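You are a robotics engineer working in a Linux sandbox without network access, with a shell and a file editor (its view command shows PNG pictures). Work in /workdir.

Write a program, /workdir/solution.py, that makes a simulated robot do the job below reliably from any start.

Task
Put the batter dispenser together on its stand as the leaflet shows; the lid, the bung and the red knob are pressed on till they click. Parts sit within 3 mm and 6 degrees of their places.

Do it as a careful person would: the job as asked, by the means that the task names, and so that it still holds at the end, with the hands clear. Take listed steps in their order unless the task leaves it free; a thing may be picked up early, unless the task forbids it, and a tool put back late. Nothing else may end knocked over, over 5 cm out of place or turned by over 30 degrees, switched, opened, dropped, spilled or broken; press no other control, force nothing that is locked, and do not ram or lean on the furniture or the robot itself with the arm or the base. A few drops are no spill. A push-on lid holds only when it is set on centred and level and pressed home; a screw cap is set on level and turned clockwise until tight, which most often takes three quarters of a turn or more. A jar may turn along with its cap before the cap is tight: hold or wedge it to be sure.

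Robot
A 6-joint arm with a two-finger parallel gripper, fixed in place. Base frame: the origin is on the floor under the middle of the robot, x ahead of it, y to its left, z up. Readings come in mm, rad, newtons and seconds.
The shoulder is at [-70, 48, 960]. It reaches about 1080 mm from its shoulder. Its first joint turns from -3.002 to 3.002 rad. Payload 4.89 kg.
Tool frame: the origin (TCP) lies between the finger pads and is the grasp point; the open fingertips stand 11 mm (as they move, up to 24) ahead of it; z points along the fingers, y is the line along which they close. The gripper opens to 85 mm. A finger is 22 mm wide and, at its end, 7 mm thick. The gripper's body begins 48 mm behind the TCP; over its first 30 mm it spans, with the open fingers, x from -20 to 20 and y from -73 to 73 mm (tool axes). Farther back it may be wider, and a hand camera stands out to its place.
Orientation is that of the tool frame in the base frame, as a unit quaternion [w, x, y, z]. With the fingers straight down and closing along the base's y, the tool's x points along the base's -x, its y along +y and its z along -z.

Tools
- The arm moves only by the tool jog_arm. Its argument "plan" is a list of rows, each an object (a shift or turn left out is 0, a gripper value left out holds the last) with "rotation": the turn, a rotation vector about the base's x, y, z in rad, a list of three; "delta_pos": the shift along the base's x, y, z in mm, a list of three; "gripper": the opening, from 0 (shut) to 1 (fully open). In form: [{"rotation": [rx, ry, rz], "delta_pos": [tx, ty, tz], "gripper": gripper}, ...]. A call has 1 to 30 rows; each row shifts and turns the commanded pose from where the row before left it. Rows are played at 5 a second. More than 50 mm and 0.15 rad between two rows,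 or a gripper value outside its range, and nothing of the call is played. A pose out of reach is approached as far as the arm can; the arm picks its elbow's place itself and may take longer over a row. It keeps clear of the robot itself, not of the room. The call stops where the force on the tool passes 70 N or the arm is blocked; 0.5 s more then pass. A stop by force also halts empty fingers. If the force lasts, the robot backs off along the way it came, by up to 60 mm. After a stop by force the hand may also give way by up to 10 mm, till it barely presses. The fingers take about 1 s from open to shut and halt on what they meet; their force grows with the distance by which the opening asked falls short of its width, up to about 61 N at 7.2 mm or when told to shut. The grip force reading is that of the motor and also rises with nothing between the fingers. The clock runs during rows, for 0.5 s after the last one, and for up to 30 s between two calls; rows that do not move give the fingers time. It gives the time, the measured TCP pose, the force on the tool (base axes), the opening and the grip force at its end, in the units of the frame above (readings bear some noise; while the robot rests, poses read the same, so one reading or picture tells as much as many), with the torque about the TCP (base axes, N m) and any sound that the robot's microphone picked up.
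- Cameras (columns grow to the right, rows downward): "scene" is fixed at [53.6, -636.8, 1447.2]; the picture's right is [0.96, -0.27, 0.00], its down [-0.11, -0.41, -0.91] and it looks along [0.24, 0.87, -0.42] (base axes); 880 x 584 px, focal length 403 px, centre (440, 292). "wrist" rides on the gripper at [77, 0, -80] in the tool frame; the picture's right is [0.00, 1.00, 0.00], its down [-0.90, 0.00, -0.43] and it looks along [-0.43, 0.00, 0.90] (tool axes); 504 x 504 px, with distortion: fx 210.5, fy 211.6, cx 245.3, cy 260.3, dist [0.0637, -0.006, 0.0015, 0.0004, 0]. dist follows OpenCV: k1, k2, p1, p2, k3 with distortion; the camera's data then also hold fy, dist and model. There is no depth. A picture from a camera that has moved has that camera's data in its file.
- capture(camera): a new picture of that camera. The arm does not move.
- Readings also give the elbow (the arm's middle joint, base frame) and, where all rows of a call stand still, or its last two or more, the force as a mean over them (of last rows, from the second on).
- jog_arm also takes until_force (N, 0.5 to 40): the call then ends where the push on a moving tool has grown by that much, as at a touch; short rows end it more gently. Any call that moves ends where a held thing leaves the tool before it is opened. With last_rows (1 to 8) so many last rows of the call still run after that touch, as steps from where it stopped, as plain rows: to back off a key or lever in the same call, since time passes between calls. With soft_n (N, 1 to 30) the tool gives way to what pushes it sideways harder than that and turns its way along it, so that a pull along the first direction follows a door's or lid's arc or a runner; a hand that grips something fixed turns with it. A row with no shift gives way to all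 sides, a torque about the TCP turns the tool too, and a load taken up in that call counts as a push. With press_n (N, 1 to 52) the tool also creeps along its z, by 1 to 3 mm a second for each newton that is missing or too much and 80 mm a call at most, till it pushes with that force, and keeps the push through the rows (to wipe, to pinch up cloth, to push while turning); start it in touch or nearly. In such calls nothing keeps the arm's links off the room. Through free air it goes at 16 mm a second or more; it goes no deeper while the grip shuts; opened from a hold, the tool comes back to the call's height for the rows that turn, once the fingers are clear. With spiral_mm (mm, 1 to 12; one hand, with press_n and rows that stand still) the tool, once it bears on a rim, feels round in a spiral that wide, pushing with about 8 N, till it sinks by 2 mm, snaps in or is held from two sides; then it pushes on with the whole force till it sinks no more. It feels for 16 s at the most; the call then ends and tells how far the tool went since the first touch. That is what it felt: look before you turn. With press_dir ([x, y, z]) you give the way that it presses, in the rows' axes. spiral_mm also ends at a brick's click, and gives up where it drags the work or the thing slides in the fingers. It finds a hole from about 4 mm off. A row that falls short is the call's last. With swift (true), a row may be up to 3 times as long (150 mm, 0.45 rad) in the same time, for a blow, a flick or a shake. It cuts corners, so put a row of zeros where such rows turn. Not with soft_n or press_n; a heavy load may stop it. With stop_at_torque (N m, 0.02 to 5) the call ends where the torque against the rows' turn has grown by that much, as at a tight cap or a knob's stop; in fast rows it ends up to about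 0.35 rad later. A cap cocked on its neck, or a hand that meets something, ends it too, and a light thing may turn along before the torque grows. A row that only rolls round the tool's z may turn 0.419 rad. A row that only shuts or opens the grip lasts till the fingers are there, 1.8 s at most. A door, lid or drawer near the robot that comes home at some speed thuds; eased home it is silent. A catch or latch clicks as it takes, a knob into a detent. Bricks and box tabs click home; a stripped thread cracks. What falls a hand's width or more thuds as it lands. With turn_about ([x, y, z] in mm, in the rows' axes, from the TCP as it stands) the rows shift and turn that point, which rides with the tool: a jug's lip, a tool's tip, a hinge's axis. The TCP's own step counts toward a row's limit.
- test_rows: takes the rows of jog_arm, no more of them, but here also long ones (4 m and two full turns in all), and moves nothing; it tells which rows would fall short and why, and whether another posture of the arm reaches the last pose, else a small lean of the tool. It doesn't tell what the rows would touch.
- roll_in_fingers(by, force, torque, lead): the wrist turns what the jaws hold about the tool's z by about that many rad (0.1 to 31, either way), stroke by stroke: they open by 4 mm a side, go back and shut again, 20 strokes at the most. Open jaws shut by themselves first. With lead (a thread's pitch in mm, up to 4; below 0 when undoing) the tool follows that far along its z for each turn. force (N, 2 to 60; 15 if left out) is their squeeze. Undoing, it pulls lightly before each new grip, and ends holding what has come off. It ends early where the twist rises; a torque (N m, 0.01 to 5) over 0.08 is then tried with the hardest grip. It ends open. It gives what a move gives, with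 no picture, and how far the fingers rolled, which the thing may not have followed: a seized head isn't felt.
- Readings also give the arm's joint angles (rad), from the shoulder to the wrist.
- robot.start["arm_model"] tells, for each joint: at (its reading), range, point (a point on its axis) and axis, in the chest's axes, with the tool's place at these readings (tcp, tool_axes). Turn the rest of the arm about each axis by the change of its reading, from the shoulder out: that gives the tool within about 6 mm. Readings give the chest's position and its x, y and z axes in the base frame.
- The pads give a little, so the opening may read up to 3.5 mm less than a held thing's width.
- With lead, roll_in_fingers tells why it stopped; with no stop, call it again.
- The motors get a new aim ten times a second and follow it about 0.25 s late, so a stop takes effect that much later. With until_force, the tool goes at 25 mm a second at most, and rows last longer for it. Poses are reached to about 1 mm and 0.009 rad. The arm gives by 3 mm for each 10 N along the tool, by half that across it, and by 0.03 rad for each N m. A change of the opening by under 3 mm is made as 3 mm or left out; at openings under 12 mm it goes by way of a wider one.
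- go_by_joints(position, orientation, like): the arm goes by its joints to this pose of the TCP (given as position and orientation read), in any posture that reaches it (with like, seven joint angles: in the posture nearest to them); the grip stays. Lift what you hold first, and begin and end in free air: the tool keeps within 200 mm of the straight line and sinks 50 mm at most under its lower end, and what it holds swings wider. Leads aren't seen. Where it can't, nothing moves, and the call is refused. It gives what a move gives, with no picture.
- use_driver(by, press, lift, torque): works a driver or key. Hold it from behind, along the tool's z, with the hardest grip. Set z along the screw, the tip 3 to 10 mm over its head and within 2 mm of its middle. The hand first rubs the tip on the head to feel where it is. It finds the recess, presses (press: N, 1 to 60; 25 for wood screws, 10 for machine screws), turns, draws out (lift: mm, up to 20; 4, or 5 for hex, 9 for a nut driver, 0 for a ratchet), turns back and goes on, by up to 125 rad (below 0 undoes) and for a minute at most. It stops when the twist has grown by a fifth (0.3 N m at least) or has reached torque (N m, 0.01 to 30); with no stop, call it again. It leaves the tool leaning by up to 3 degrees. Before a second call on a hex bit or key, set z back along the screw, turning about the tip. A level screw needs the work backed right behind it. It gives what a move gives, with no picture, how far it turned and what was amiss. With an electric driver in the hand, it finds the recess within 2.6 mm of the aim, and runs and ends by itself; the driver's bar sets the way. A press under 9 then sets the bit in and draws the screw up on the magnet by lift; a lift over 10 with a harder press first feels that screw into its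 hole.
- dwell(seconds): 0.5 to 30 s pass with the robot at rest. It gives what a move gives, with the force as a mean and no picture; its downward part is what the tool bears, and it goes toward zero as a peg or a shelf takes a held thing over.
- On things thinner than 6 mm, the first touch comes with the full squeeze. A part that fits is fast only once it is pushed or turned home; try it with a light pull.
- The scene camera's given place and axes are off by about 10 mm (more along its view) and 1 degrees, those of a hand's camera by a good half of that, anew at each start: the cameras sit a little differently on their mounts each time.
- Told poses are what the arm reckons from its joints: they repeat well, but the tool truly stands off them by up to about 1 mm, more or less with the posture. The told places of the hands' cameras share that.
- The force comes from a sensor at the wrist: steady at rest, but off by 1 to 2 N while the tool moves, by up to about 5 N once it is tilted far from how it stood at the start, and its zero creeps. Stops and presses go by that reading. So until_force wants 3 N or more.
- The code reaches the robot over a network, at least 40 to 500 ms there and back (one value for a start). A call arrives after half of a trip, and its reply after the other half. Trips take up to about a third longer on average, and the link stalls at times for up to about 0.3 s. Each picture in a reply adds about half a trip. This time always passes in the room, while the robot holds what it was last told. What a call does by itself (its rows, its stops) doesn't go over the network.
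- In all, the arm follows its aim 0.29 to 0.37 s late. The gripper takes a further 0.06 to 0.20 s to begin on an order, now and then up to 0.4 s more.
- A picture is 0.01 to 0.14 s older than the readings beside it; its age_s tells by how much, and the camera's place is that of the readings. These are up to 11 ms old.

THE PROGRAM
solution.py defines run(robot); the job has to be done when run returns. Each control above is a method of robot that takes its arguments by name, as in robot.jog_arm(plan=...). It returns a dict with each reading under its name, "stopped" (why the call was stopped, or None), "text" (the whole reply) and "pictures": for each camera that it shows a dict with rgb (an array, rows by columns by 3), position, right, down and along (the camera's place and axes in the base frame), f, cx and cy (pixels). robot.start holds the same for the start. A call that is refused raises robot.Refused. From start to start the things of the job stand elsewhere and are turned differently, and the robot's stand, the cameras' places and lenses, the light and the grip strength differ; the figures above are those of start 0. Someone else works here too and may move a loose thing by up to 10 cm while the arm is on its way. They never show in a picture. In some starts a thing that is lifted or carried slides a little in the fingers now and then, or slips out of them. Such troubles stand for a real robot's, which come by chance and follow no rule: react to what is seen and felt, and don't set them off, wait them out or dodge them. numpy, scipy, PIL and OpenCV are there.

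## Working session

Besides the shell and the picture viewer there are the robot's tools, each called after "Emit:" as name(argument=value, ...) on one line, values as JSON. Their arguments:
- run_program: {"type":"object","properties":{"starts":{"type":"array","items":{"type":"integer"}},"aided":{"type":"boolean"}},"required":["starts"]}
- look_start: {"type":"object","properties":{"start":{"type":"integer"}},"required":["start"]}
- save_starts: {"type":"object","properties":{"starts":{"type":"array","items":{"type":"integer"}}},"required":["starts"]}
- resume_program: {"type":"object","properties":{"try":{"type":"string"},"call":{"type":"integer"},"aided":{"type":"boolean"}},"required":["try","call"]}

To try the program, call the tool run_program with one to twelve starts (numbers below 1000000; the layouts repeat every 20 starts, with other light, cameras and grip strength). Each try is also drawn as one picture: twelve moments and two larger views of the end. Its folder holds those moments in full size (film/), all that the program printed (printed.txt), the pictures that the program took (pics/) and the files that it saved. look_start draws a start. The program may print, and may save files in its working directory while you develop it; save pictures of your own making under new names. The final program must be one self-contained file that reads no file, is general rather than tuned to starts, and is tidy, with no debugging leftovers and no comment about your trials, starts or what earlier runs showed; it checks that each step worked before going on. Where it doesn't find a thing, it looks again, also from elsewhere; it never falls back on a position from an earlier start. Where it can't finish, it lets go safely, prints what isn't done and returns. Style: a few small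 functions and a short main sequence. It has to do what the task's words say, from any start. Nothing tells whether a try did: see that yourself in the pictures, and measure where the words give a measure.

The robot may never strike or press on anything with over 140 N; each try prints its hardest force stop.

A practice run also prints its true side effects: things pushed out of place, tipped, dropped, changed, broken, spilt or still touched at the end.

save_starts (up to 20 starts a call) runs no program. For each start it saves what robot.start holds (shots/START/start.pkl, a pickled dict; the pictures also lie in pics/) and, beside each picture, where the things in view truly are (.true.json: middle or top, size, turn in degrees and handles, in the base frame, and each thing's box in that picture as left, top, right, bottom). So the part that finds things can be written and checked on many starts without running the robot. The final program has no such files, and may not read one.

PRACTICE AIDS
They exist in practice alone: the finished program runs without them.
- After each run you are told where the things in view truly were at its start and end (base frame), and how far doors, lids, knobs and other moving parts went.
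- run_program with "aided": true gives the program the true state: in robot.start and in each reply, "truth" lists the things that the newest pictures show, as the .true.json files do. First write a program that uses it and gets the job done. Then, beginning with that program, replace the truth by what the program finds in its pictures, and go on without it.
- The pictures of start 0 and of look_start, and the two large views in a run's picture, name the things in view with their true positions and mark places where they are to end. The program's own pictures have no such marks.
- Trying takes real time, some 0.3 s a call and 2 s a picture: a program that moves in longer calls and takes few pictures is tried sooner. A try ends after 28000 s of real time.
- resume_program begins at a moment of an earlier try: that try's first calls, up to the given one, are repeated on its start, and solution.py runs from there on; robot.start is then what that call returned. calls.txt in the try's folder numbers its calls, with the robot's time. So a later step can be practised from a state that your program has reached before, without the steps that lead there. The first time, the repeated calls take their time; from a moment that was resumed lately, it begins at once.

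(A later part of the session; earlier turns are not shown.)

```bash
cd /workdir && ls && ls dev dev/src runs 2>/dev/null | head -80 && wc -l dev/src/* && cat dev/build.sh && cat dev/src/1_shapes.py
```

```text
dev
pics
runs
shots
solution.py
start0
tmp
dev:
ba.py
base0.py
base1.py
build.sh
data.py
debug_tail.py
main.py
mounts.pkl
par.sh
show.py
src
tools.py
vis0.py

dev/src:
1_shapes.py
2_vision.py
3_search.py
4_arm.py
5_job.py

runs:
002_start2
003_start12
004_start12
005_start14
006_start14
007_start14
008_start14
009_start14
010_start20
010_start21
010_start22
010_start23
010_start24
010_start25
010_start26
010_start27
010_start28
010_start29
011_start30
011_start31
011_start32
011_start33
011_start34
011_start35
011_start36
011_start37
011_start38
011_start39
012_start43
  226 dev/src/1_shapes.py
  160 dev/src/2_vision.py
   58 dev/src/3_search.py
  239 dev/src/4_arm.py
  311 dev/src/5_job.py
  994 total
#!/bin/bash
cd /workdir; cat dev/src/*.py > dev/main.py
if [ "$1" = clean ]; then cp dev/main.py solution.py; else cat dev/main.py dev/debug_tail.py > solution.py; fi
python -c "import solution" && wc -l solution.py
"""Puts the batter dispenser together on its stand. Units: mm, degrees, newtons.

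Every thing has a shape model. The models are fitted to the edges in the hand camera's pictures,
and the same models tell which grasps, views and ways are clear. Poses are 4 x 4 matrices, and a
"scene" is a dict from shape to pose.
"""
from dataclasses import dataclass
from functools import lru_cache
from itertools import product

import cv2
import numpy as np
from numpy.linalg import inv, norm
from scipy.spatial.transform import Rotation

X, Y, Z = np.eye(3)
BENCH = 735.0                   # height of the bench top
BASE = np.array([60.0, 0, 0])   # a point on the arm's first axis


class Trouble(Exception):
    """A step did not work."""


# ---------------------------------------------------------------- poses

def unit(v):
    return v / (norm(v, axis=-1, keepdims=True) + 1e-12)


def pose(origin=(0, 0, 0), axes=np.eye(3)):
    T = np.eye(4)
    T[:3, 3], T[:3, :3] = origin, axes
    return T


def turn(vector):
    return pose(axes=Rotation.from_rotvec(vector, degrees=True).as_matrix())


def turn_between(A, B):
    return Rotation.from_matrix(B[:3, :3] @ A[:3, :3].T).as_rotvec(degrees=True)


def apply(T, points):
    return points @ T[:3, :3].T + T[:3, 3]


def heading(degrees):
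    return turn(Z * degrees)[:3, 0]


def bearing(v):
    return np.degrees(np.arctan2(v[1], v[0]))


def angle(a, b):
    return np.degrees(np.arccos(np.clip(unit(a) @ unit(b), -1, 1)))


# ---------------------------------------------------------------- shapes

class Piece:
    """A profile of (radius, height) corners, swept round a point or round a rectangle."""

    def __init__(self, *profile, at=(0, 0), half=(0, 0)):
        self.profile, self.at, self.half = (np.array(v, float) for v in (profile, at, half))
        self.low, self.high = np.array([0, self.profile[:, 1].min() - 10]), self.profile.max(0) + 10
        inside = np.zeros(np.ceil((self.high - self.low)[::-1] * 4 + 1).astype(int), np.uint8)
        cv2.fillPoly(inside, [np.rint((self.profile - self.low) * 4).astype(np.int32)], 1)
        outer, inner = (cv2.distanceTransform(m, cv2.DIST_L2, 0) for m in (1 - inside, inside))
        self.table = (outer - inner + inside) / 4

    def distance(self, points):
        across = np.maximum(np.abs(points[..., :2] - self.at) - self.half, 0)
        r, z = np.hypot(across[..., 0], across[..., 1]), points[..., 2]
        rc, zc = np.minimum(r, self.high[0]), np.clip(z, self.low[1], self.high[1])
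        near = self.table[((zc - self.low[1]) * 4 + 0.5).astype(int), (rc * 4 + 0.5).astype(int)]
        return near + np.hypot(r - rc, z - zc)

    def ring(self, r, z, step):
        """Points round the piece at one place of the profile, and their outward directions."""
        rows = []
        for k, corner in enumerate(self.half * [(1, 1), (-1, 1), (-1, -1), (1, -1)]):
            out = heading(90 * k + 90)
            rows += [[*corner, 0, *heading(90 * (k + t))] for t in spaced(r * np.pi / 2, step)]
            if side := 2 * self.half[k % 2]:
                rows += [[*(np.r_[corner, 0] + np.cross(Z, out) * side * t), *out] for t in spaced(side, step)]
        core, out = np.hsplit(np.array(rows), 2)
        return core + out * r + [*self.at, z], out


def spaced(length, step):
    count = max(1, round(length / step))
    return (np.arange(count) + 0.5) / count


def disc(r, z0, z1, **place):
    return Piece((0, z0), (r, z0), (r, z1), (0, z1), **place)


def tube(inner, r, z0, z1, **place):
    return Piece((inner, z0), (r, z0), (r, z1), (inner, z1), **place)


def block(x0, x1, y0, y1, z0, z1):
    return disc(1, z0, z1, at=((x0 + x1) / 2, (y0 + y1) / 2), half=(abs(x1 - x0) / 2 - 1, abs(y1 - y0) / 2 - 1))


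class Shape:
    """Pieces joined to one rigid thing, with points on its skin, its creases and its round walls."""

    def __init__(self, name, pieces, step, colour=None, tilts=(0,), yaws=(0,)):
        self.name, self.pieces, self.step, self.colour = name, pieces, step, colour
        self.postures = [turn(Z * yaw) @ turn(Y * tilt) for tilt in tilts for yaw in (yaws if tilt % 180 or len(pieces) > 1 else (0,))]
        skin, creases, walls = [], [], [np.zeros((0, 5))]
        for piece in pieces:
            corners = piece.profile
            for before, a, b in zip(np.roll(corners, 1, 0), corners, np.roll(corners, -1, 0)):
                u, v = unit(a - before), unit(b - a)
                along = a + np.outer(spaced(norm(b - a), step), b - a)
                if a[0] or b[0]:
                    skin += [piece.ring(r, z, 2 * step)[0] for r, z in [a, *along[1::2]]]
                if a[0] and u[0] * v[1] > u[1] * v[0]:
                    points, out = piece.ring(*a, step)
                    creases.append(np.c_[points, np.cross(Z, out), out * u[1] - Z * u[0], out * v[1] - Z * v[0]])
                if v[1] > 0.2 and not piece.half.any():
                    walls.append([[*piece.at, r, z, v[0] / v[1]] for r, z in along])
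        self.skin, self.creases, self.walls = np.vstack(skin), np.vstack(creases), np.vstack(walls)
        self.middle, self.half = (self.skin.max(0) + self.skin.min(0)) / 2, np.ptp(self.skin, axis=0) / 2

    def distance(self, points):
        return np.min([piece.distance(points) for piece in self.pieces], 0)

    def edges(self, eye):
        """Points and directions of the edges that face an eye, all in the shape's own frame."""
        points, along, n1, n2 = np.hsplit(self.creases, 4)
        front1, front2 = (((eye - points) * n).sum(1) > 0 for n in (n1, n2))
        keep = (front1 != front2) | (front1 & ((n1 * n2).sum(1) < 0.65))
        points, along = [points[keep]], [along[keep]]
        x, y, r, z, slope = self.walls.T
        cosine = (r + slope * (eye[2] - z)) / (np.hypot(eye[0] - x, eye[1] - y) + 1e-9)
        for side in (1, -1):
            a = np.arctan2(eye[1] - y, eye[0] - x) + side * np.arccos(np.clip(cosine, -1, 1))
            points.append(np.c_[x + r * np.cos(a), y + r * np.sin(a), z][abs(cosine) < 0.98])
            along.append(np.c_[slope * np.cos(a), slope * np.sin(a), np.ones_like(a)][abs(cosine) < 0.98])
        return np.vstack(points), unit(np.vstack(along))

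    def hides(self, points, eye, margin):
        """Which points the shape hides from an eye, all in the shape's own frame."""
        way, hidden = unit(eye - points), np.zeros(len(points), bool)
        ends = (self.middle - points + np.array([[[-1]], [[1]]]) * (self.half + 8)) / (way + 1e-9)
        t, end = np.maximum(ends.min(0).max(1), 1), np.minimum(ends.max(0).min(1), norm(eye - points, axis=1) - 10)
        while (going := np.flatnonzero((t < end) & ~hidden)).size:
            ahead = t[going, None] + np.arange(16) * np.maximum(1, 0.05 * t[going, None])
            room = self.distance(points[going, None] + way[going, None] * ahead[..., None])
            hidden[going] = ((room < 0.025 * ahead + margin) & (ahead < end[going, None])).any(1)
            t[going] = ahead[:, -1] + np.maximum(room[:, -1], 1)
        return hidden

    def centre(self, T):
        return apply(T, self.middle)

    def resting(self, posture, spot):
        """The pose in a given posture, with the middle over a spot and the lowest point at its height."""
        lowest = apply(posture, self.skin)[:, 2].min()
        return pose(spot - [*self.centre(posture)[:2], lowest], posture[:3, :3])


def distance(points, scene, limit):
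    """How far each point is from the things of a scene; exact up to the limit."""
    nearest = np.full(points.shape[:-1], float(limit))
    for shape, T in scene.items():
        local = (points - T[:3, 3]) @ T[:3, :3]
        near = (np.abs(local - shape.middle) < shape.half + limit).all(-1)
        if near.any():
            nearest[near] = np.minimum(nearest[near], shape.distance(local[near]))
    return nearest


def without(scene, *shapes):
    return {shape: T for shape, T in scene.items() if shape not in shapes}


FINE, COARSE, FACING = range(0, 360, 8), range(0, 360, 20), range(-100, 10, 6)
SLAB = disc(14, 0, 8, half=(86, 116))
STAND = Shape('stand', [disc(24.5, 0, 15, half=(50.5, 63.5)), tube(53.5, 61, 150, 160, at=(0, -12)),
                        disc(36, 14, 15.5, at=(0, -12)), disc(8, 15, 148, at=(0, 66)),
                        block(-11.5, 11.5, 47, 77, 148, 160)], 5, 'teal', yaws=FINE)
RACK = Shape('rack', [SLAB, tube(53.3, 61.2, 99.5, 108, at=(-5, 50)), tube(6.7, 13, 8, 34, at=(50, -75)),
                      *[disc(3, 8, 100, at=(-5, 50) + 56.5 * heading(a)[:2]) for a in (90, 210, 330)]],
             6, 'grey', yaws=FACING)
BOARD = Shape('board', [SLAB, disc(3.6, 8, 28, at=(-55, -80))], 6, 'grey', yaws=FACING)
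LEAFLET = Shape('leaflet', [block(-298, 0, -212, 212, 0, 2)], 10, 'grey', (120,), range(0, 100, 5))
HOPPER = Shape('hopper', [Piece((6, 0), (8, 0), (8, 23), (52, 84), (52, 94), (57, 94), (57, 97), (52, 97),
                                (52, 129.5), (50.4, 129.5), (50.4, 85), (6, 24))], 4, 'dark', (0, 62, 99, 180), COARSE)
ROD = Shape('rod', [Piece((0, 0), (4, 0), (4, 24), (13, 31), (13, 34), (4, 39), (4, 80), (9, 80), (9, 84),
                          (4, 84), (4, 179), (2.5, 182), (0, 182))], 2.5, 'red', (0, 93), FINE)
SPRING = Shape('spring', [disc(8, 0, 43)], 1.5, 'wire', (0, 90), COARSE)
LID = Shape('lid', [Piece((8, 7), (47, 7), (47, 0), (50, 0), (50, 7), (54.8, 7), (54.8, 10.5), (13.5, 10.5),
                          (13.5, 33), (4.3, 33), (4.3, 14)), tube(10, 13.4, 10, 13.4, at=(34, 0))],
            2.5, 'teal', (0, 151, 180), COARSE)
BUNG = Shape('bung', [Piece((0, 0), (8.4, 0), (9.7, 7), (13.5, 7), (13.5, 10), (8, 10), (8, 24), (0, 24))],
             1.5, 'white', (0, 54, 111, 180), COARSE)
BAR = Shape('bar', [disc(10, 0, 14, half=(32, 0)), tube(5.5, 5.6, 0, 14)], 2, 'dark', (0, 14), range(0, 360, 10))
KNOB = Shape('knob', [Piece((5.3, 0), (8.8, 0), (12.5, 6.3), (14.1, 12.6), (12.8, 20.7), (7, 26.8), (0, 26.8),
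                            (0, 13), (4, 13), (4, 2))], 1.5, 'red', (0, 60, 78, 99, 137, 180), COARSE)


@lru_cache(maxsize=None)
def hand(gap):
    """The gripper at an opening, in the tool's frame."""
    y, tip = gap / 2, fingertip(gap)
    pieces = [disc(37.5, -242, -95), block(-20, 20, -64 - y / 4.5, 64 + y / 4.5, -92, -58),
              disc(20, -95, -48, half=(0, 10))]
    for s in (1, -1):
        pieces += [block(-11, 11, s * y, s * (y + 7), tip - 37.5, tip),
                   block(-7.5, 7.5, s * (y + 7), s * (y + 13), tip - 32, tip - 6),
                   block(-14, 14, s * (y + 7), s * (y + 21), tip - 42, tip - 32),
                   block(-20, 20, s * (y + 5), s * (y + 31), -58, tip - 42)]
    return Shape('hand', pieces, 2.5)


def fingertip(gap):
    """How far the fingertips stand ahead of the TCP."""
    return np.sqrt(57.15 ** 2 - (gap / 2 - 5.2) ** 2) - 32.85
```

```bash
cd /workdir && cat dev/src/2_vision.py dev/src/3_search.py
```

```text
# ---------------------------------------------------------------- seeing

def blur(image, sigma):
    return cv2.GaussianBlur(image, (0, 0), sigma)


def ramp(value, zero, one):
    return np.clip((value - zero) / (one - zero), 0, 1).astype(np.float32)


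def sample(image, pixels):
    return cv2.remap(image, pixels.astype(np.float32), None, cv2.INTER_LINEAR)


def colour_maps(image):
    """How well each pixel fits each colour. The dark grey fingers serve as the white balance."""
    lower = image[2 * len(image) // 3:].reshape(-1, 3)
    fingers = lower[lower.sum(1) <= np.percentile(lower.sum(1), 40)].mean(0) + 8
    image = np.clip(image * (fingers.mean() / fingers) ** 0.7, 0, 255).astype(np.float32)
    r, g, b = np.log(blur(image, 0.8) + 8).transpose(2, 0, 1)
    bright = b - cv2.morphologyEx(blur(b, 1), cv2.MORPH_OPEN, cv2.getStructuringElement(cv2.MORPH_ELLIPSE, (41, 41)))
    fine = blur(np.abs(image - cv2.medianBlur(np.rint(image).astype(np.uint8), 7)).mean(2), 0.7)
    wood, teal, red = ramp(r - b, 0.22, 0.36), ramp(g - r, 0.18, 0.4), ramp(r - 2 * g + b, 0.15, 0.45)
    grey = (1 - wood) * (1 - teal)
    return {'wood': wood * (1 - red), 'red': red, 'teal': teal, 'grey': grey, 'dark': grey * ramp(r, 4.7, 4.4),
            'white': grey * ramp(bright, 0.08, 0.25) * ramp(g, 4.95, 5.2),
            'wire': ramp(cv2.morphologyEx(fine, cv2.MORPH_CLOSE, np.ones((5, 5))) - np.median(fine), 2, 7)}


class View:
    """A picture of the hand camera, with the pose and the opening of the hand."""

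    def __init__(self, picture, tool, gap, mount):
        axes = Rotation.from_matrix(np.c_[picture['right'], picture['down'], picture['along']]).as_matrix()
        self.lens, self.tool, self.hand = picture, tool, {hand(round(gap)): tool}
        self.told = pose(picture['position'], axes)
        self.camera, self.fields = self.told @ mount, {}
        self.image = blur(picture['rgb'].astype(np.float32), 0.6)
        self.image *= 150 / np.percentile(self.image[:280].mean(2), 80)
        self.colours = colour_maps(self.image)

    def project(self, points):
        q = (points - self.camera[:3, 3]) @ self.camera[:3, :3]
        x, y = (np.clip(q[..., i] / np.maximum(q[..., 2], 1), -1.6, 1.6) for i in (0, 1))
        lens, r2 = self.lens, x * x + y * y
        k1, k2, p1, p2 = lens['dist'][:4]
        k = 1 + r2 * (k1 + k2 * r2) + 2 * p1 * y + 2 * p2 * x
        return np.stack([(x * k + p2 * r2) * lens['f'] + lens['cx'], (y * k + p1 * r2) * lens['fy'] + lens['cy']], -1)

    def framed(self, pixels):
        return ((pixels > 4) & (pixels < np.array(self.image.shape[1::-1]) - 5)).all(-1)

    def sees(self, points, scene, margin=-0.5):
        """Which points lie in the picture with nothing in front of them."""
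        seen, eye = self.framed(self.project(points)), self.camera[:3, 3]
        for shape, T in [*scene.items(), *self.hand.items()]:
            seen[seen] = ~shape.hides(apply(inv(T), points[seen]), apply(inv(T), eye), margin)
        return seen

    def outline(self, shape, T, scene):
        """The visible edge points of a shape, their pixels and their normals in the picture."""
        points, along = shape.edges(apply(inv(T), self.camera[:3, 3]))
        points, along = apply(T, points), along @ T[:3, :3].T
        seen = self.sees(points, {**scene, shape: T})
        pixels = self.project(points[seen])
        normals = unit(self.project(points[seen] + 0.1 * along[seen]) - pixels)[:, ::-1] * [1, -1]
        return points[seen], pixels, normals

    def canvas(self, shape):
        """The picture in which a shape's edges show; the spring shows as a patch of fine wire."""
        return blur(self.colours['wire'], 1)[..., None] * 100 if shape is SPRING else self.image

    def field(self, shape, sigma):
        """Edge directions as doubled-angle vectors, blurred so that a nearby guess still scores."""
        key = (shape is SPRING, sigma)
        if key not in self.fields:
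            dy, dx = np.gradient(self.canvas(shape), axis=(0, 1))
            double = np.dstack([(dx * dx - dy * dy).mean(2), (2 * dx * dy).mean(2)])
            self.fields[key] = blur(double / (norm(double, axis=2, keepdims=True) + 25), sigma) * sigma
        return self.fields[key]

    def edges_near(self, shape, pixels, normals, window):
        """For each pixel: how far along its normal the likeliest edge lies, and how clear it is."""
        steps = np.arange(-window - 1, window + 1.1, 0.25)
        line, canvas = pixels[:, None] + normals[:, None] * steps[:, None], self.canvas(shape)
        profile = sum(sample(canvas, line + k * normals[:, None, ::-1] * [1, -1]) for k in (-1, 0, 1)) / 3
        change = (profile[:, 4:] - profile[:, :-4]).reshape(len(pixels), len(steps) - 4, -1)
        slope = cv2.GaussianBlur(np.sqrt((change ** 2).mean(2)), (5, 1), 1)
        peak = (slope[:, 1:-1] >= slope[:, 2:]) & (slope[:, 1:-1] > slope[:, :-2])
        clear, steps = peak * ramp(slope[:, 1:-1], 2, 9), steps[3:-3]
        best = (clear * np.exp(-(steps / window) ** 2)).argmax(1)
        return steps[best], clear[np.arange(len(best)), best]


def nudged(T, pivot, x):
    """A pose shifted by x[:3] and turned by x[3:] in the frame of a pivot."""
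    return pivot @ pose(x[:3]) @ turn(x[3:]) @ inv(pivot) @ T


def fit(shape, T, views, scene, slack, windows=(4, 2.5, 1.5, 1.2), axes=np.eye(3)):
    """Draws a pose onto the edges in the views. Gives the pose and the share of its edges that were met.

    slack tells how far the pose is expected to be off along and about the axes. With twelve values
    the last six are for the camera's mount, and the views' cameras are corrected too.
    """
    slack, scene = np.array(slack, float), without(scene, shape)
    x, start, pivot, met = np.zeros(len(slack)), T, pose(shape.centre(T), axes), np.zeros(0)
    cameras, probes = [view.camera for view in views], [nudged(np.eye(4), np.eye(4), e / 100) for e in np.eye(6)]
    for window in windows:
        rows = []
        for view in views:
            points, pixels, normals = view.outline(shape, T, scene)
            if len(points):
                moves = [pivot @ p @ inv(pivot) for p in probes] + [view.camera @ inv(p) @ inv(view.camera) for p in probes]
                slopes = [((view.project(apply(m, points)) - pixels) * normals).sum(1) * 100 for m in moves[:len(x)]]
                rows.append(np.c_[np.transpose(slopes), np.transpose(view.edges_near(shape, pixels, normals, window))])
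        if not rows:
            return T, 0.0
        slopes, off, clear = np.vstack(rows)[:, :-2], *np.vstack(rows)[:, -2:].T
        step = np.zeros_like(x)
        for _ in range(4):
            weighted = slopes.T * clear / (1 + ((off - slopes @ step) / (0.35 * window)) ** 2)
            step = np.linalg.solve(weighted @ slopes + np.diag(slack ** -2), weighted @ off - x / slack ** 2)
        x, met = x + step, clear * np.exp(-(off - slopes @ step) ** 2)
        T = nudged(start, pivot, x[:6])
        if len(x) > 6:
            for view, camera in zip(views, cameras):
                view.camera = nudged(camera, camera, x[6:])
    return T, met.sum() / (len(met) + 10)


def scan(shape, T, views, offsets, step):
    """The best of a pose's shifted copies by how its edges line up, with a score."""
    score, count = np.zeros(len(offsets)), 20
    for view in views:
        points, _, normals = view.outline(shape, T, {})
        if len(points):
            some = slice(None, None, 1 + len(points) // 90)
            sigma = max(1, round(0.6 * step * view.lens['f'] / norm(shape.centre(T) - view.camera[:3, 3])))
            nx, ny = normals[some].T
            field = sample(view.field(shape, sigma), view.project(points[some] + offsets[:, None]))
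            score += (field * np.c_[nx * nx - ny * ny, 2 * nx * ny]).sum(2).mean(1) * len(points)
            count += len(points)
    return score.max() / count, pose(offsets[score.argmax()]) @ T


PLACES = np.stack(np.meshgrid(np.arange(-40, 1120, 4.0), np.arange(-40, 1120, 4.0), [BENCH]), -1)[:, :, 0]


def plan_view(colour, views, scene, height, area):
    """A map of a colour over an area of PLACES, at a height above the bench, as the views agree on it."""
    places = PLACES + Z * height
    maps = np.array([sample(view.colours[colour], view.project(places)) for view in views])
    hit = area & (maps.max(0) > 0.3)
    seen = np.array([view.sees(places[hit], scene, 2) for view in views])
    cover = np.zeros(hit.shape, np.float32)
    cover[hit] = (maps[:, hit] * seen).sum(0) / (seen.sum(0) + 0.7)
    return cover


FIXED = (STAND, RACK, BOARD, LEAFLET)
SURE = 0.58
LEVEL, LOOSE = (20, 20, 0.5, 0.1, 0.1, 8), (10, 10, 10, 6, 6, 20)
TIGHT, IN_HAND = (1, 1, 0.3, 0.5, 0.5, 0.5), (1.5, 0.3, 1.5, 0.7, 3, 1.5)
CUES = {STAND: (15, 35), RACK: (7, 45), BOARD: (7, 45), LEAFLET: (110, 70), HOPPER: (115, 25), ROD: (28, 7),
        SPRING: (18, 7), LID: (13, 22), BUNG: (16, 7), BAR: (16, 9), KNOB: (16, 8)}


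def likely_spots(shape, views, scene, area, count):
    """Where the views agree on a patch of a shape's colour and size that no known thing accounts for."""
    height, size = CUES[shape]
    cover = plan_view(shape.colour, views, scene, height, area)
    (yy, xy), (_, xx) = (np.gradient(d) for d in np.gradient(blur(cover, size / 4)))
    patches = -(size / 4) ** 2 * (xx + yy + 0.7 * np.hypot(xx - yy, 2 * xy))
    for _ in range(count):
        best = np.unravel_index(patches.argmax(), patches.shape)
        if patches[best] < 0.02:
            return
        yield PLACES[best]
        patches[norm(PLACES - PLACES[best], axis=-1) < 2 * size + 8] = 0


def near(point, radius):
    return norm(PLACES[..., :2] - point[:2], axis=-1) < radius


def share_seen(shape, T, views, scene):
    """How much of a shape lies in the best of some views with nothing else in front of it."""
    return max(view.sees(apply(T, shape.skin[::15]), without(scene, shape)).mean() for view in views)


def refit(shape, T, views, scene, windows=(4, 2.5, 1.5, 1.2)):
    """Fits a shape and rates the result by its edges and its colour."""
    T, met = fit(shape, T, views, scene, LEVEL if shape in FIXED else LOOSE, windows)
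    points = apply(T, shape.skin[::1 + len(shape.skin) // 150])
    shares = [sample(view.colours[shape.colour], view.project(points)[None])[0][view.sees(points, {**scene, shape: T})]
              for view in views]
    share = np.concatenate(shares + [[0]]).mean()
    return T, met * (min(1, 1.15 * share) if shape is SPRING else min(1, 0.4 + 2 * share))


def search(shape, views, scene, area):
    """Tries a shape in all its postures at the likeliest spots. Gives the best pose and its merit."""
    (height, size), step = CUES[shape], float(np.clip(norm(shape.half) / 13, 2.5, 9))
    grid = step * np.arange(-round(1.5 * size / step), round(1.5 * size / step) + 1)
    offsets = np.array(list(product(grid, grid, (0,) if shape in FIXED else (0, 7, 14))))
    scene, found = without(scene, shape), [(None, 0.0)]
    for spot in likely_spots(shape, views, scene, area, 5):
        around = spot + Z * height + np.r_[np.eye(3), -np.eye(3)] * size
        best = sorted(views, key=lambda v: norm(v.camera[:3, 3] - spot) / (0.1 + v.sees(around, scene).mean()))[:4]
        guesses = [scan(shape, shape.resting(posture, spot), best, offsets, step) for posture in shape.postures]
        for _, T in sorted(guesses, key=lambda guess: -guess[0])[:4]:
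            found.append(refit(shape, T, best, scene, (2 * step ** 0.8, 4, 2.5, 1.5, 1.2)))
        if max(merit for _, merit in found) > SURE:
            break
    return max(found, key=lambda result: result[1])
```

```bash
cd /workdir && cat dev/src/4_arm.py
```

```text
# ---------------------------------------------------------------- the arm

CAMERA = Shape('camera', [block(64, 101, -20, 20, -118, -78), block(30, 70, -18, 18, -128, -100),
                          block(-57, -30, -16, 16, -122, -80)], 4)
TABLE = Shape('bench', [block(-900, 900, -900, 900, -40, 0)], 200)
NEIGHBOURS = Shape('neighbours', [block(500, 900, -250, 600, 0, 270), block(-900, -500, -250, 600, 0, 270)], 200)
DOWN = turn(Y * 180)


def posture_for(tool):
    """The joint angles (rad) for a tool pose and points along the wrist and forearm; None if out of reach."""
    x, _, z = tool[:3, :3].T
    wrist = tool[:3, 3] - 242 * z
    w = wrist - BASE - 960 * Z
    q1 = np.arctan2(w[1], w[0]) - np.arcsin(134 / max(np.hypot(w[0], w[1]), 134))
    out = np.array([np.cos(q1), np.sin(q1), 0])
    side = np.cross(Z, out)
    link = unit(np.cross(z, side))
    ahead, up = (w - 100 * link) @ out, (w - 100 * link)[2]
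    cosine = (ahead ** 2 + up ** 2 - 425 ** 2 - 392 ** 2) / (2 * 425 * 392)
    q6 = np.arctan2(x @ np.cross(link, z), -x @ link)
    if not -0.8 < cosine < 0.97 or abs(q6) > 2.9 or abs(z @ side) > 0.92:
        return None
    q3 = np.arccos(cosine)
    q2 = np.arctan2(ahead, up) - np.arctan2(392 * np.sin(q3), 425 + 392 * cosine)
    end, forearm = wrist - 100 * link - 134 * side, out * np.sin(q2 + q3) + Z * np.cos(q2 + q3)
    links = [wrist, wrist - 50 * link, *np.linspace(wrist - 100 * link, end, 3), *(end - np.outer((60, 120, 180), forearm))]
    return np.array([q1, np.arctan2(-link[2], link @ out), np.arccos(z @ side), q6]), np.array(links)


def leg(start, end, mm=22, degrees=4):
    """Poses along a straight move. The wrist's joints turn evenly, so that none passes its stop."""
    a, b = posture_for(start), posture_for(end)
    if a and b and abs(a[0] - b[0]).max() > 0.5:
        count = int(max(np.degrees(abs(a[0] - b[0])).sum() / degrees, norm(end[:3, 3] - start[:3, 3]) / mm)) + 1
        turns = [turn(Z * q1) @ turn(Y * q4) @ turn(X * (90 - q5)) @ turn(-Z * q6) @ DOWN
                 for q1, q4, q5, q6 in np.degrees(np.linspace(a[0], b[0], count + 1))]
    else:
        count = int(max(norm(turn_between(start, end)) / degrees, norm(end[:3, 3] - start[:3, 3]) / mm)) + 1
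        turns = [turn(t * turn_between(start, end)) @ start for t in np.linspace(0, 1, count + 1)]
    return [pose(p, R[:3, :3]) for p, R in zip(np.linspace(start[:3, 3], end[:3, 3], count + 1), turns)]


@lru_cache(maxsize=None)
def hull(gap):
    """Points on the hand and camera, each with the room it needs: little at the fingertips, more behind."""
    skin = hand(gap).skin
    points = np.vstack([skin[skin[:, 2] > -15], skin[skin[:, 2] <= -15][::3], CAMERA.skin[::2]])
    return points, 0.7 + np.clip(0.06 * (fingertip(gap) - 5 - points[:, 2]), 0, 8)


def room(tools, gap, scene, load=np.zeros((0, 3))):
    """The least spare room of hand, arm and load over some tool poses, up to 12; negative if there is none."""
    (points, needs), least = hull(round(gap)), 12
    points, needs = np.vstack([points, load]), np.r_[needs, np.full(len(load), -1.5)]
    for tool in tools:
        if not (posture := posture_for(tool)):
            return -99
        least = min(least, (distance(apply(tool, points), scene, 22) - needs).min(),
                    distance(posture[1], scene, 75).min() - 62)
        if least < 0:
            break
    return least


def raised(tool, height):
    """A pose lifted to a height, and drawn towards the robot if the reach asks for that."""
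    tool = pose(Z * max(0, height - tool[2, 3])) @ tool
    shifted = (pose(unit(BASE - tool[:3, 3] * [1, 1, 0]) * back) @ tool for back in range(0, 200, 10))
    return next((T for T in shifted if posture_for(T)), tool)


def route(start, end, gap, scene, load):
    """Corner poses of the lowest clear way from start to end, going up, across and down."""
    wanted = max(0, min(10, *(room([T], gap, scene, load) - 1.5 for T in (start, end))))
    for height in (800, 880, 960, 1020, 1080, 1130, 1180):
        corners = [start, raised(start, height), raised(end, height), end]
        if all(room(leg(a, b)[1:], gap, scene, load) >= wanted for a, b in zip(corners, corners[1:])):
            return corners[1:]
    raise Trouble('no clear way')


class Arm:
    """The robot's controls, with its latest readings."""

    def __init__(self, robot):
        self.robot, self.mount = robot, np.eye(4)
        self.note(robot.start)
        picture = robot.start['pictures']['wrist']
        self.eye = inv(self.tool) @ View(picture, self.tool, self.gap, self.mount).told

    def note(self, reading):
        w, x, y, z = reading['orientation']
        self.tool = pose(reading['position'], Rotation.from_quat([x, y, z, w]).as_matrix())
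        self.gap, self.force = reading['finger_gap'], np.array(reading['wrist_force'])
        self.stopped, self.heard = reading.get('stopped'), str(reading.get('heard'))

    def move(self, goal, mm=45, **options):
        """Goes straight to a pose. Tells whether it got there without a stop."""
        poses = leg(self.tool, goal, mm, 8)
        rows = [{'delta_pos': (b - a)[:3, 3].tolist(), 'rotation': np.radians(turn_between(a, b)).tolist()}
                for a, b in zip(poses, poses[1:])] + [{'delta_pos': [0, 0, 0]}]
        for first in range(0, len(rows), 30):
            self.note(self.robot.jog_arm(plan=rows[first:first + 30], **options))
            if self.stopped:
                return False
        return True

    def is_at(self, goal, mm, degrees):
        return norm((goal - self.tool)[:3, 3]) < mm and norm(turn_between(self.tool, goal)) < degrees

    def set_gap(self, gap):
        self.note(self.robot.jog_arm(plan=[{'gripper': gap / 85}, {'delta_pos': [0, 0, 0]}]))

    def look(self):
        return View(self.robot.capture(camera='wrist')['pictures']['wrist'], self.tool, self.gap, self.mount)


# ---------------------------------------------------------------- planning

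def viewpoints(target, size, eye, scene, bounds, count):
    """Tool poses from which the camera sees a spot well from different sides."""
    chosen, around = [], target + size * np.array([Z, X, -X, Y, -Y]) * 0.4
    for side in np.linspace(0, 360, count, endpoint=False) + bearing(BASE - target) + 180 / count * (1 - count % 2):
        options = product((45, 62, 76), (0, 50, 110), (0, 20, -20, 40, -40))
        for rise, further, aside in sorted(options, key=lambda o: o[0] + o[1] / 3 + abs(o[2]) / 2):
            sight = pose(target) @ turn(Z * (side + aside)) @ turn(Y * (90 - rise)) @ pose(Z * (140 + size + further))
            tool = sight @ turn(Y * 188) @ turn(Z * -90) @ inv(eye)
            hidden = [shape.hides(apply(inv(T), around), apply(inv(T), sight[:3, 3]), -0.5) for shape, T in scene.items()]
            if np.any(hidden, 0).sum() < 2 and room([tool], 85, {**scene, **bounds}) > 10:
                chosen.append(tool)
                break
    return sorted(chosen, key=lambda tool: posture_for(tool)[0][3])


PITCHES = (0, 8, -8, 16, -16, 26, -26, 36, -36, 44, -44, 50, -50, 56, -56, 62, -62)
FLIPS = {SPRING: pose(Z * 43) @ turn(Y * 180), BAR: pose(Z * 14) @ turn(X * 180)}
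SPINS = {LID: (0,), BAR: (0, 180)}
# The places where a part is gripped: (point between the pads, width there, how far the fingertips pass it).
HOLDS = {HOPPER: [((0, 51, 121), 3, 10), ((0, -51, 121), 3, 10)], ROD: [((0, 0, 171), 8, 11)],
         SPRING: [((0, 0, 38), 16, 7), ((0, 0, 30), 16, 5)], LID: [((0, 0, 23), 27, 10)],
         BUNG: [((0, 0, 18), 16, 6), ((0, 0, 21), 16, 4), ((0, 0, 8.5), 27, 4)],
         BAR: [((x, 0, 8), 20, 6) for x in (0, 14, -14, 26, -26)], KNOB: [((0, 0, 13), 28, 6)]}


@dataclass
class Grasp:
    cost: float
    tool: np.ndarray        # the tool's pose when the fingers shut
    part: np.ndarray        # the part's pose at that moment
    width: float
    opening: float = 0
    hover: np.ndarray = None

    @property
    def held(self):
        return inv(self.tool) @ self.part

    @property
    def pitch(self):
        """How far the tool leans from the part's axis."""
        return angle(self.tool[:3, 2], -self.part[:3, 2])


def lean(tool):
    return angle(tool[:3, 2], -Z)


def levelled(shape, T):
    """The same pose of a round part, spun so that its y axis is level."""
    if shape in SPINS:
        return T
    return pose(T[:3, 3]) @ turn(Z * bearing(T[:3, 2])) @ turn(Y * angle(T[:3, 2], Z))


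def grasps(shape, T):
    """Ways to take a part by its holds, with the tool pitched about the line along which the fingers close."""
    for part in [levelled(shape, T)] + [levelled(shape, T @ FLIPS[s]) for s in FLIPS if s is shape]:
        sides = range(0, 360, 180 if shape is BAR else 15)
        for (rank, (point, width, depth)), side, pitch in product(enumerate(HOLDS[shape]), sides, PITCHES):
            centred = part @ turn(Z * side) @ pose(point) @ turn(Y * pitch) @ DOWN
            if lean(centred) < 64 and abs(centred[2, 1]) < 0.15 + abs(part[2, 1]):
                low = np.sign(centred[2, 0]) * (lean(centred) > 20)
                for aside, deep in ((0, depth), (0, 3.5), (3.5 * low, 4), (6.5 * low, 3.5))[:4 if low else 2]:
                    cost = abs(pitch) + lean(centred) + 6 * rank + 3 * (abs(aside) + depth - deep)
                    yield Grasp(cost, centred @ pose([aside, 0, deep - fingertip(width)]), part, width)


def rough_grasps(shape, T):
    """Ways to take a small part across its middle, good enough to bring it into the open."""
    for side, pitch, rise in product(range(0, 360, 15), PITCHES[:9], (0, 3, 6)):
        centred = pose(shape.centre(T) + Z * rise) @ turn(Z * side) @ turn(Y * pitch) @ DOWN
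        width = np.ptp(apply(inv(centred) @ T, shape.skin)[:, 1])
        if width < 45:
            yield Grasp(abs(pitch) + 8 * rise + 2 * width, centred @ pose(Z * (5 - fingertip(width))), T, width)


def takes(grasp, shape, scene):
    """Whether the hand can come in, shut and lift. Sets the grasp's opening and hover pose."""
    others, load = without(scene, shape), apply(grasp.held, shape.skin[::3])
    if room([grasp.tool], grasp.width, others) < 0:
        return False
    for spare, way in product((14, 9, 5), (Z, -grasp.tool[:3, 2])):
        grasp.opening, grasp.hover = grasp.width + spare, pose(way * 45) @ grasp.tool
        path = leg(grasp.tool, grasp.hover, 8)
        if room(path, grasp.opening, scene) >= 0 and room(path[1:], grasp.width, others, load) >= 0:
            grasp.cost += 3 * (14 - spare)
            return True
    return False


def best_move(shape, options, goals, rise, scene):
    """The cheapest grasp that also lets the part down at one of the goals: (grasp, tool pose there)."""
    best, others = (np.inf, None), without(scene, shape)
    for grasp in sorted(options, key=lambda grasp: grasp.cost):
        if grasp.cost >= best[0]:
            break
        tools = [tool for tool in goals(grasp) if lean(tool) < 64 and posture_for(tool)]
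        if tools and takes(grasp, shape, scene):
            for tool in sorted(tools, key=lambda tool: abs(posture_for(tool)[0][3])):
                path = leg(tool, pose(Z * rise) @ tool)
                if room(path, grasp.width + 10, others) >= 0 and room(path[:1], grasp.width, others) >= 0:
                    best = min(best, (grasp.cost, (grasp, tool)), key=lambda entry: entry[0])
                    break
    return best[1]


def free_spots(scene, count=3):
    """The spots on the boards that have most room round them."""
    grid = np.array(list(product(range(-70, 71, 10), range(-100, 101, 10), [8])), float)
    spots = np.vstack([apply(scene[board], grid) for board in (BOARD, RACK)])
    standing = np.vstack([apply(T, shape.skin) for shape, T in without(scene, TABLE, NEIGHBOURS).items()])
    standing = standing[standing[:, 2] > spots[:, 2].max() + 4][::4]
    space = (norm((spots[:, None] - standing)[..., :2], axis=2) - 0.4 * np.minimum(standing[:, 2] - BENCH, 150)).min(1)
    for _ in range(count):
        yield (spot := spots[space.argmax()])
        space[norm(spots - spot, axis=1) < 50] = -np.inf
```

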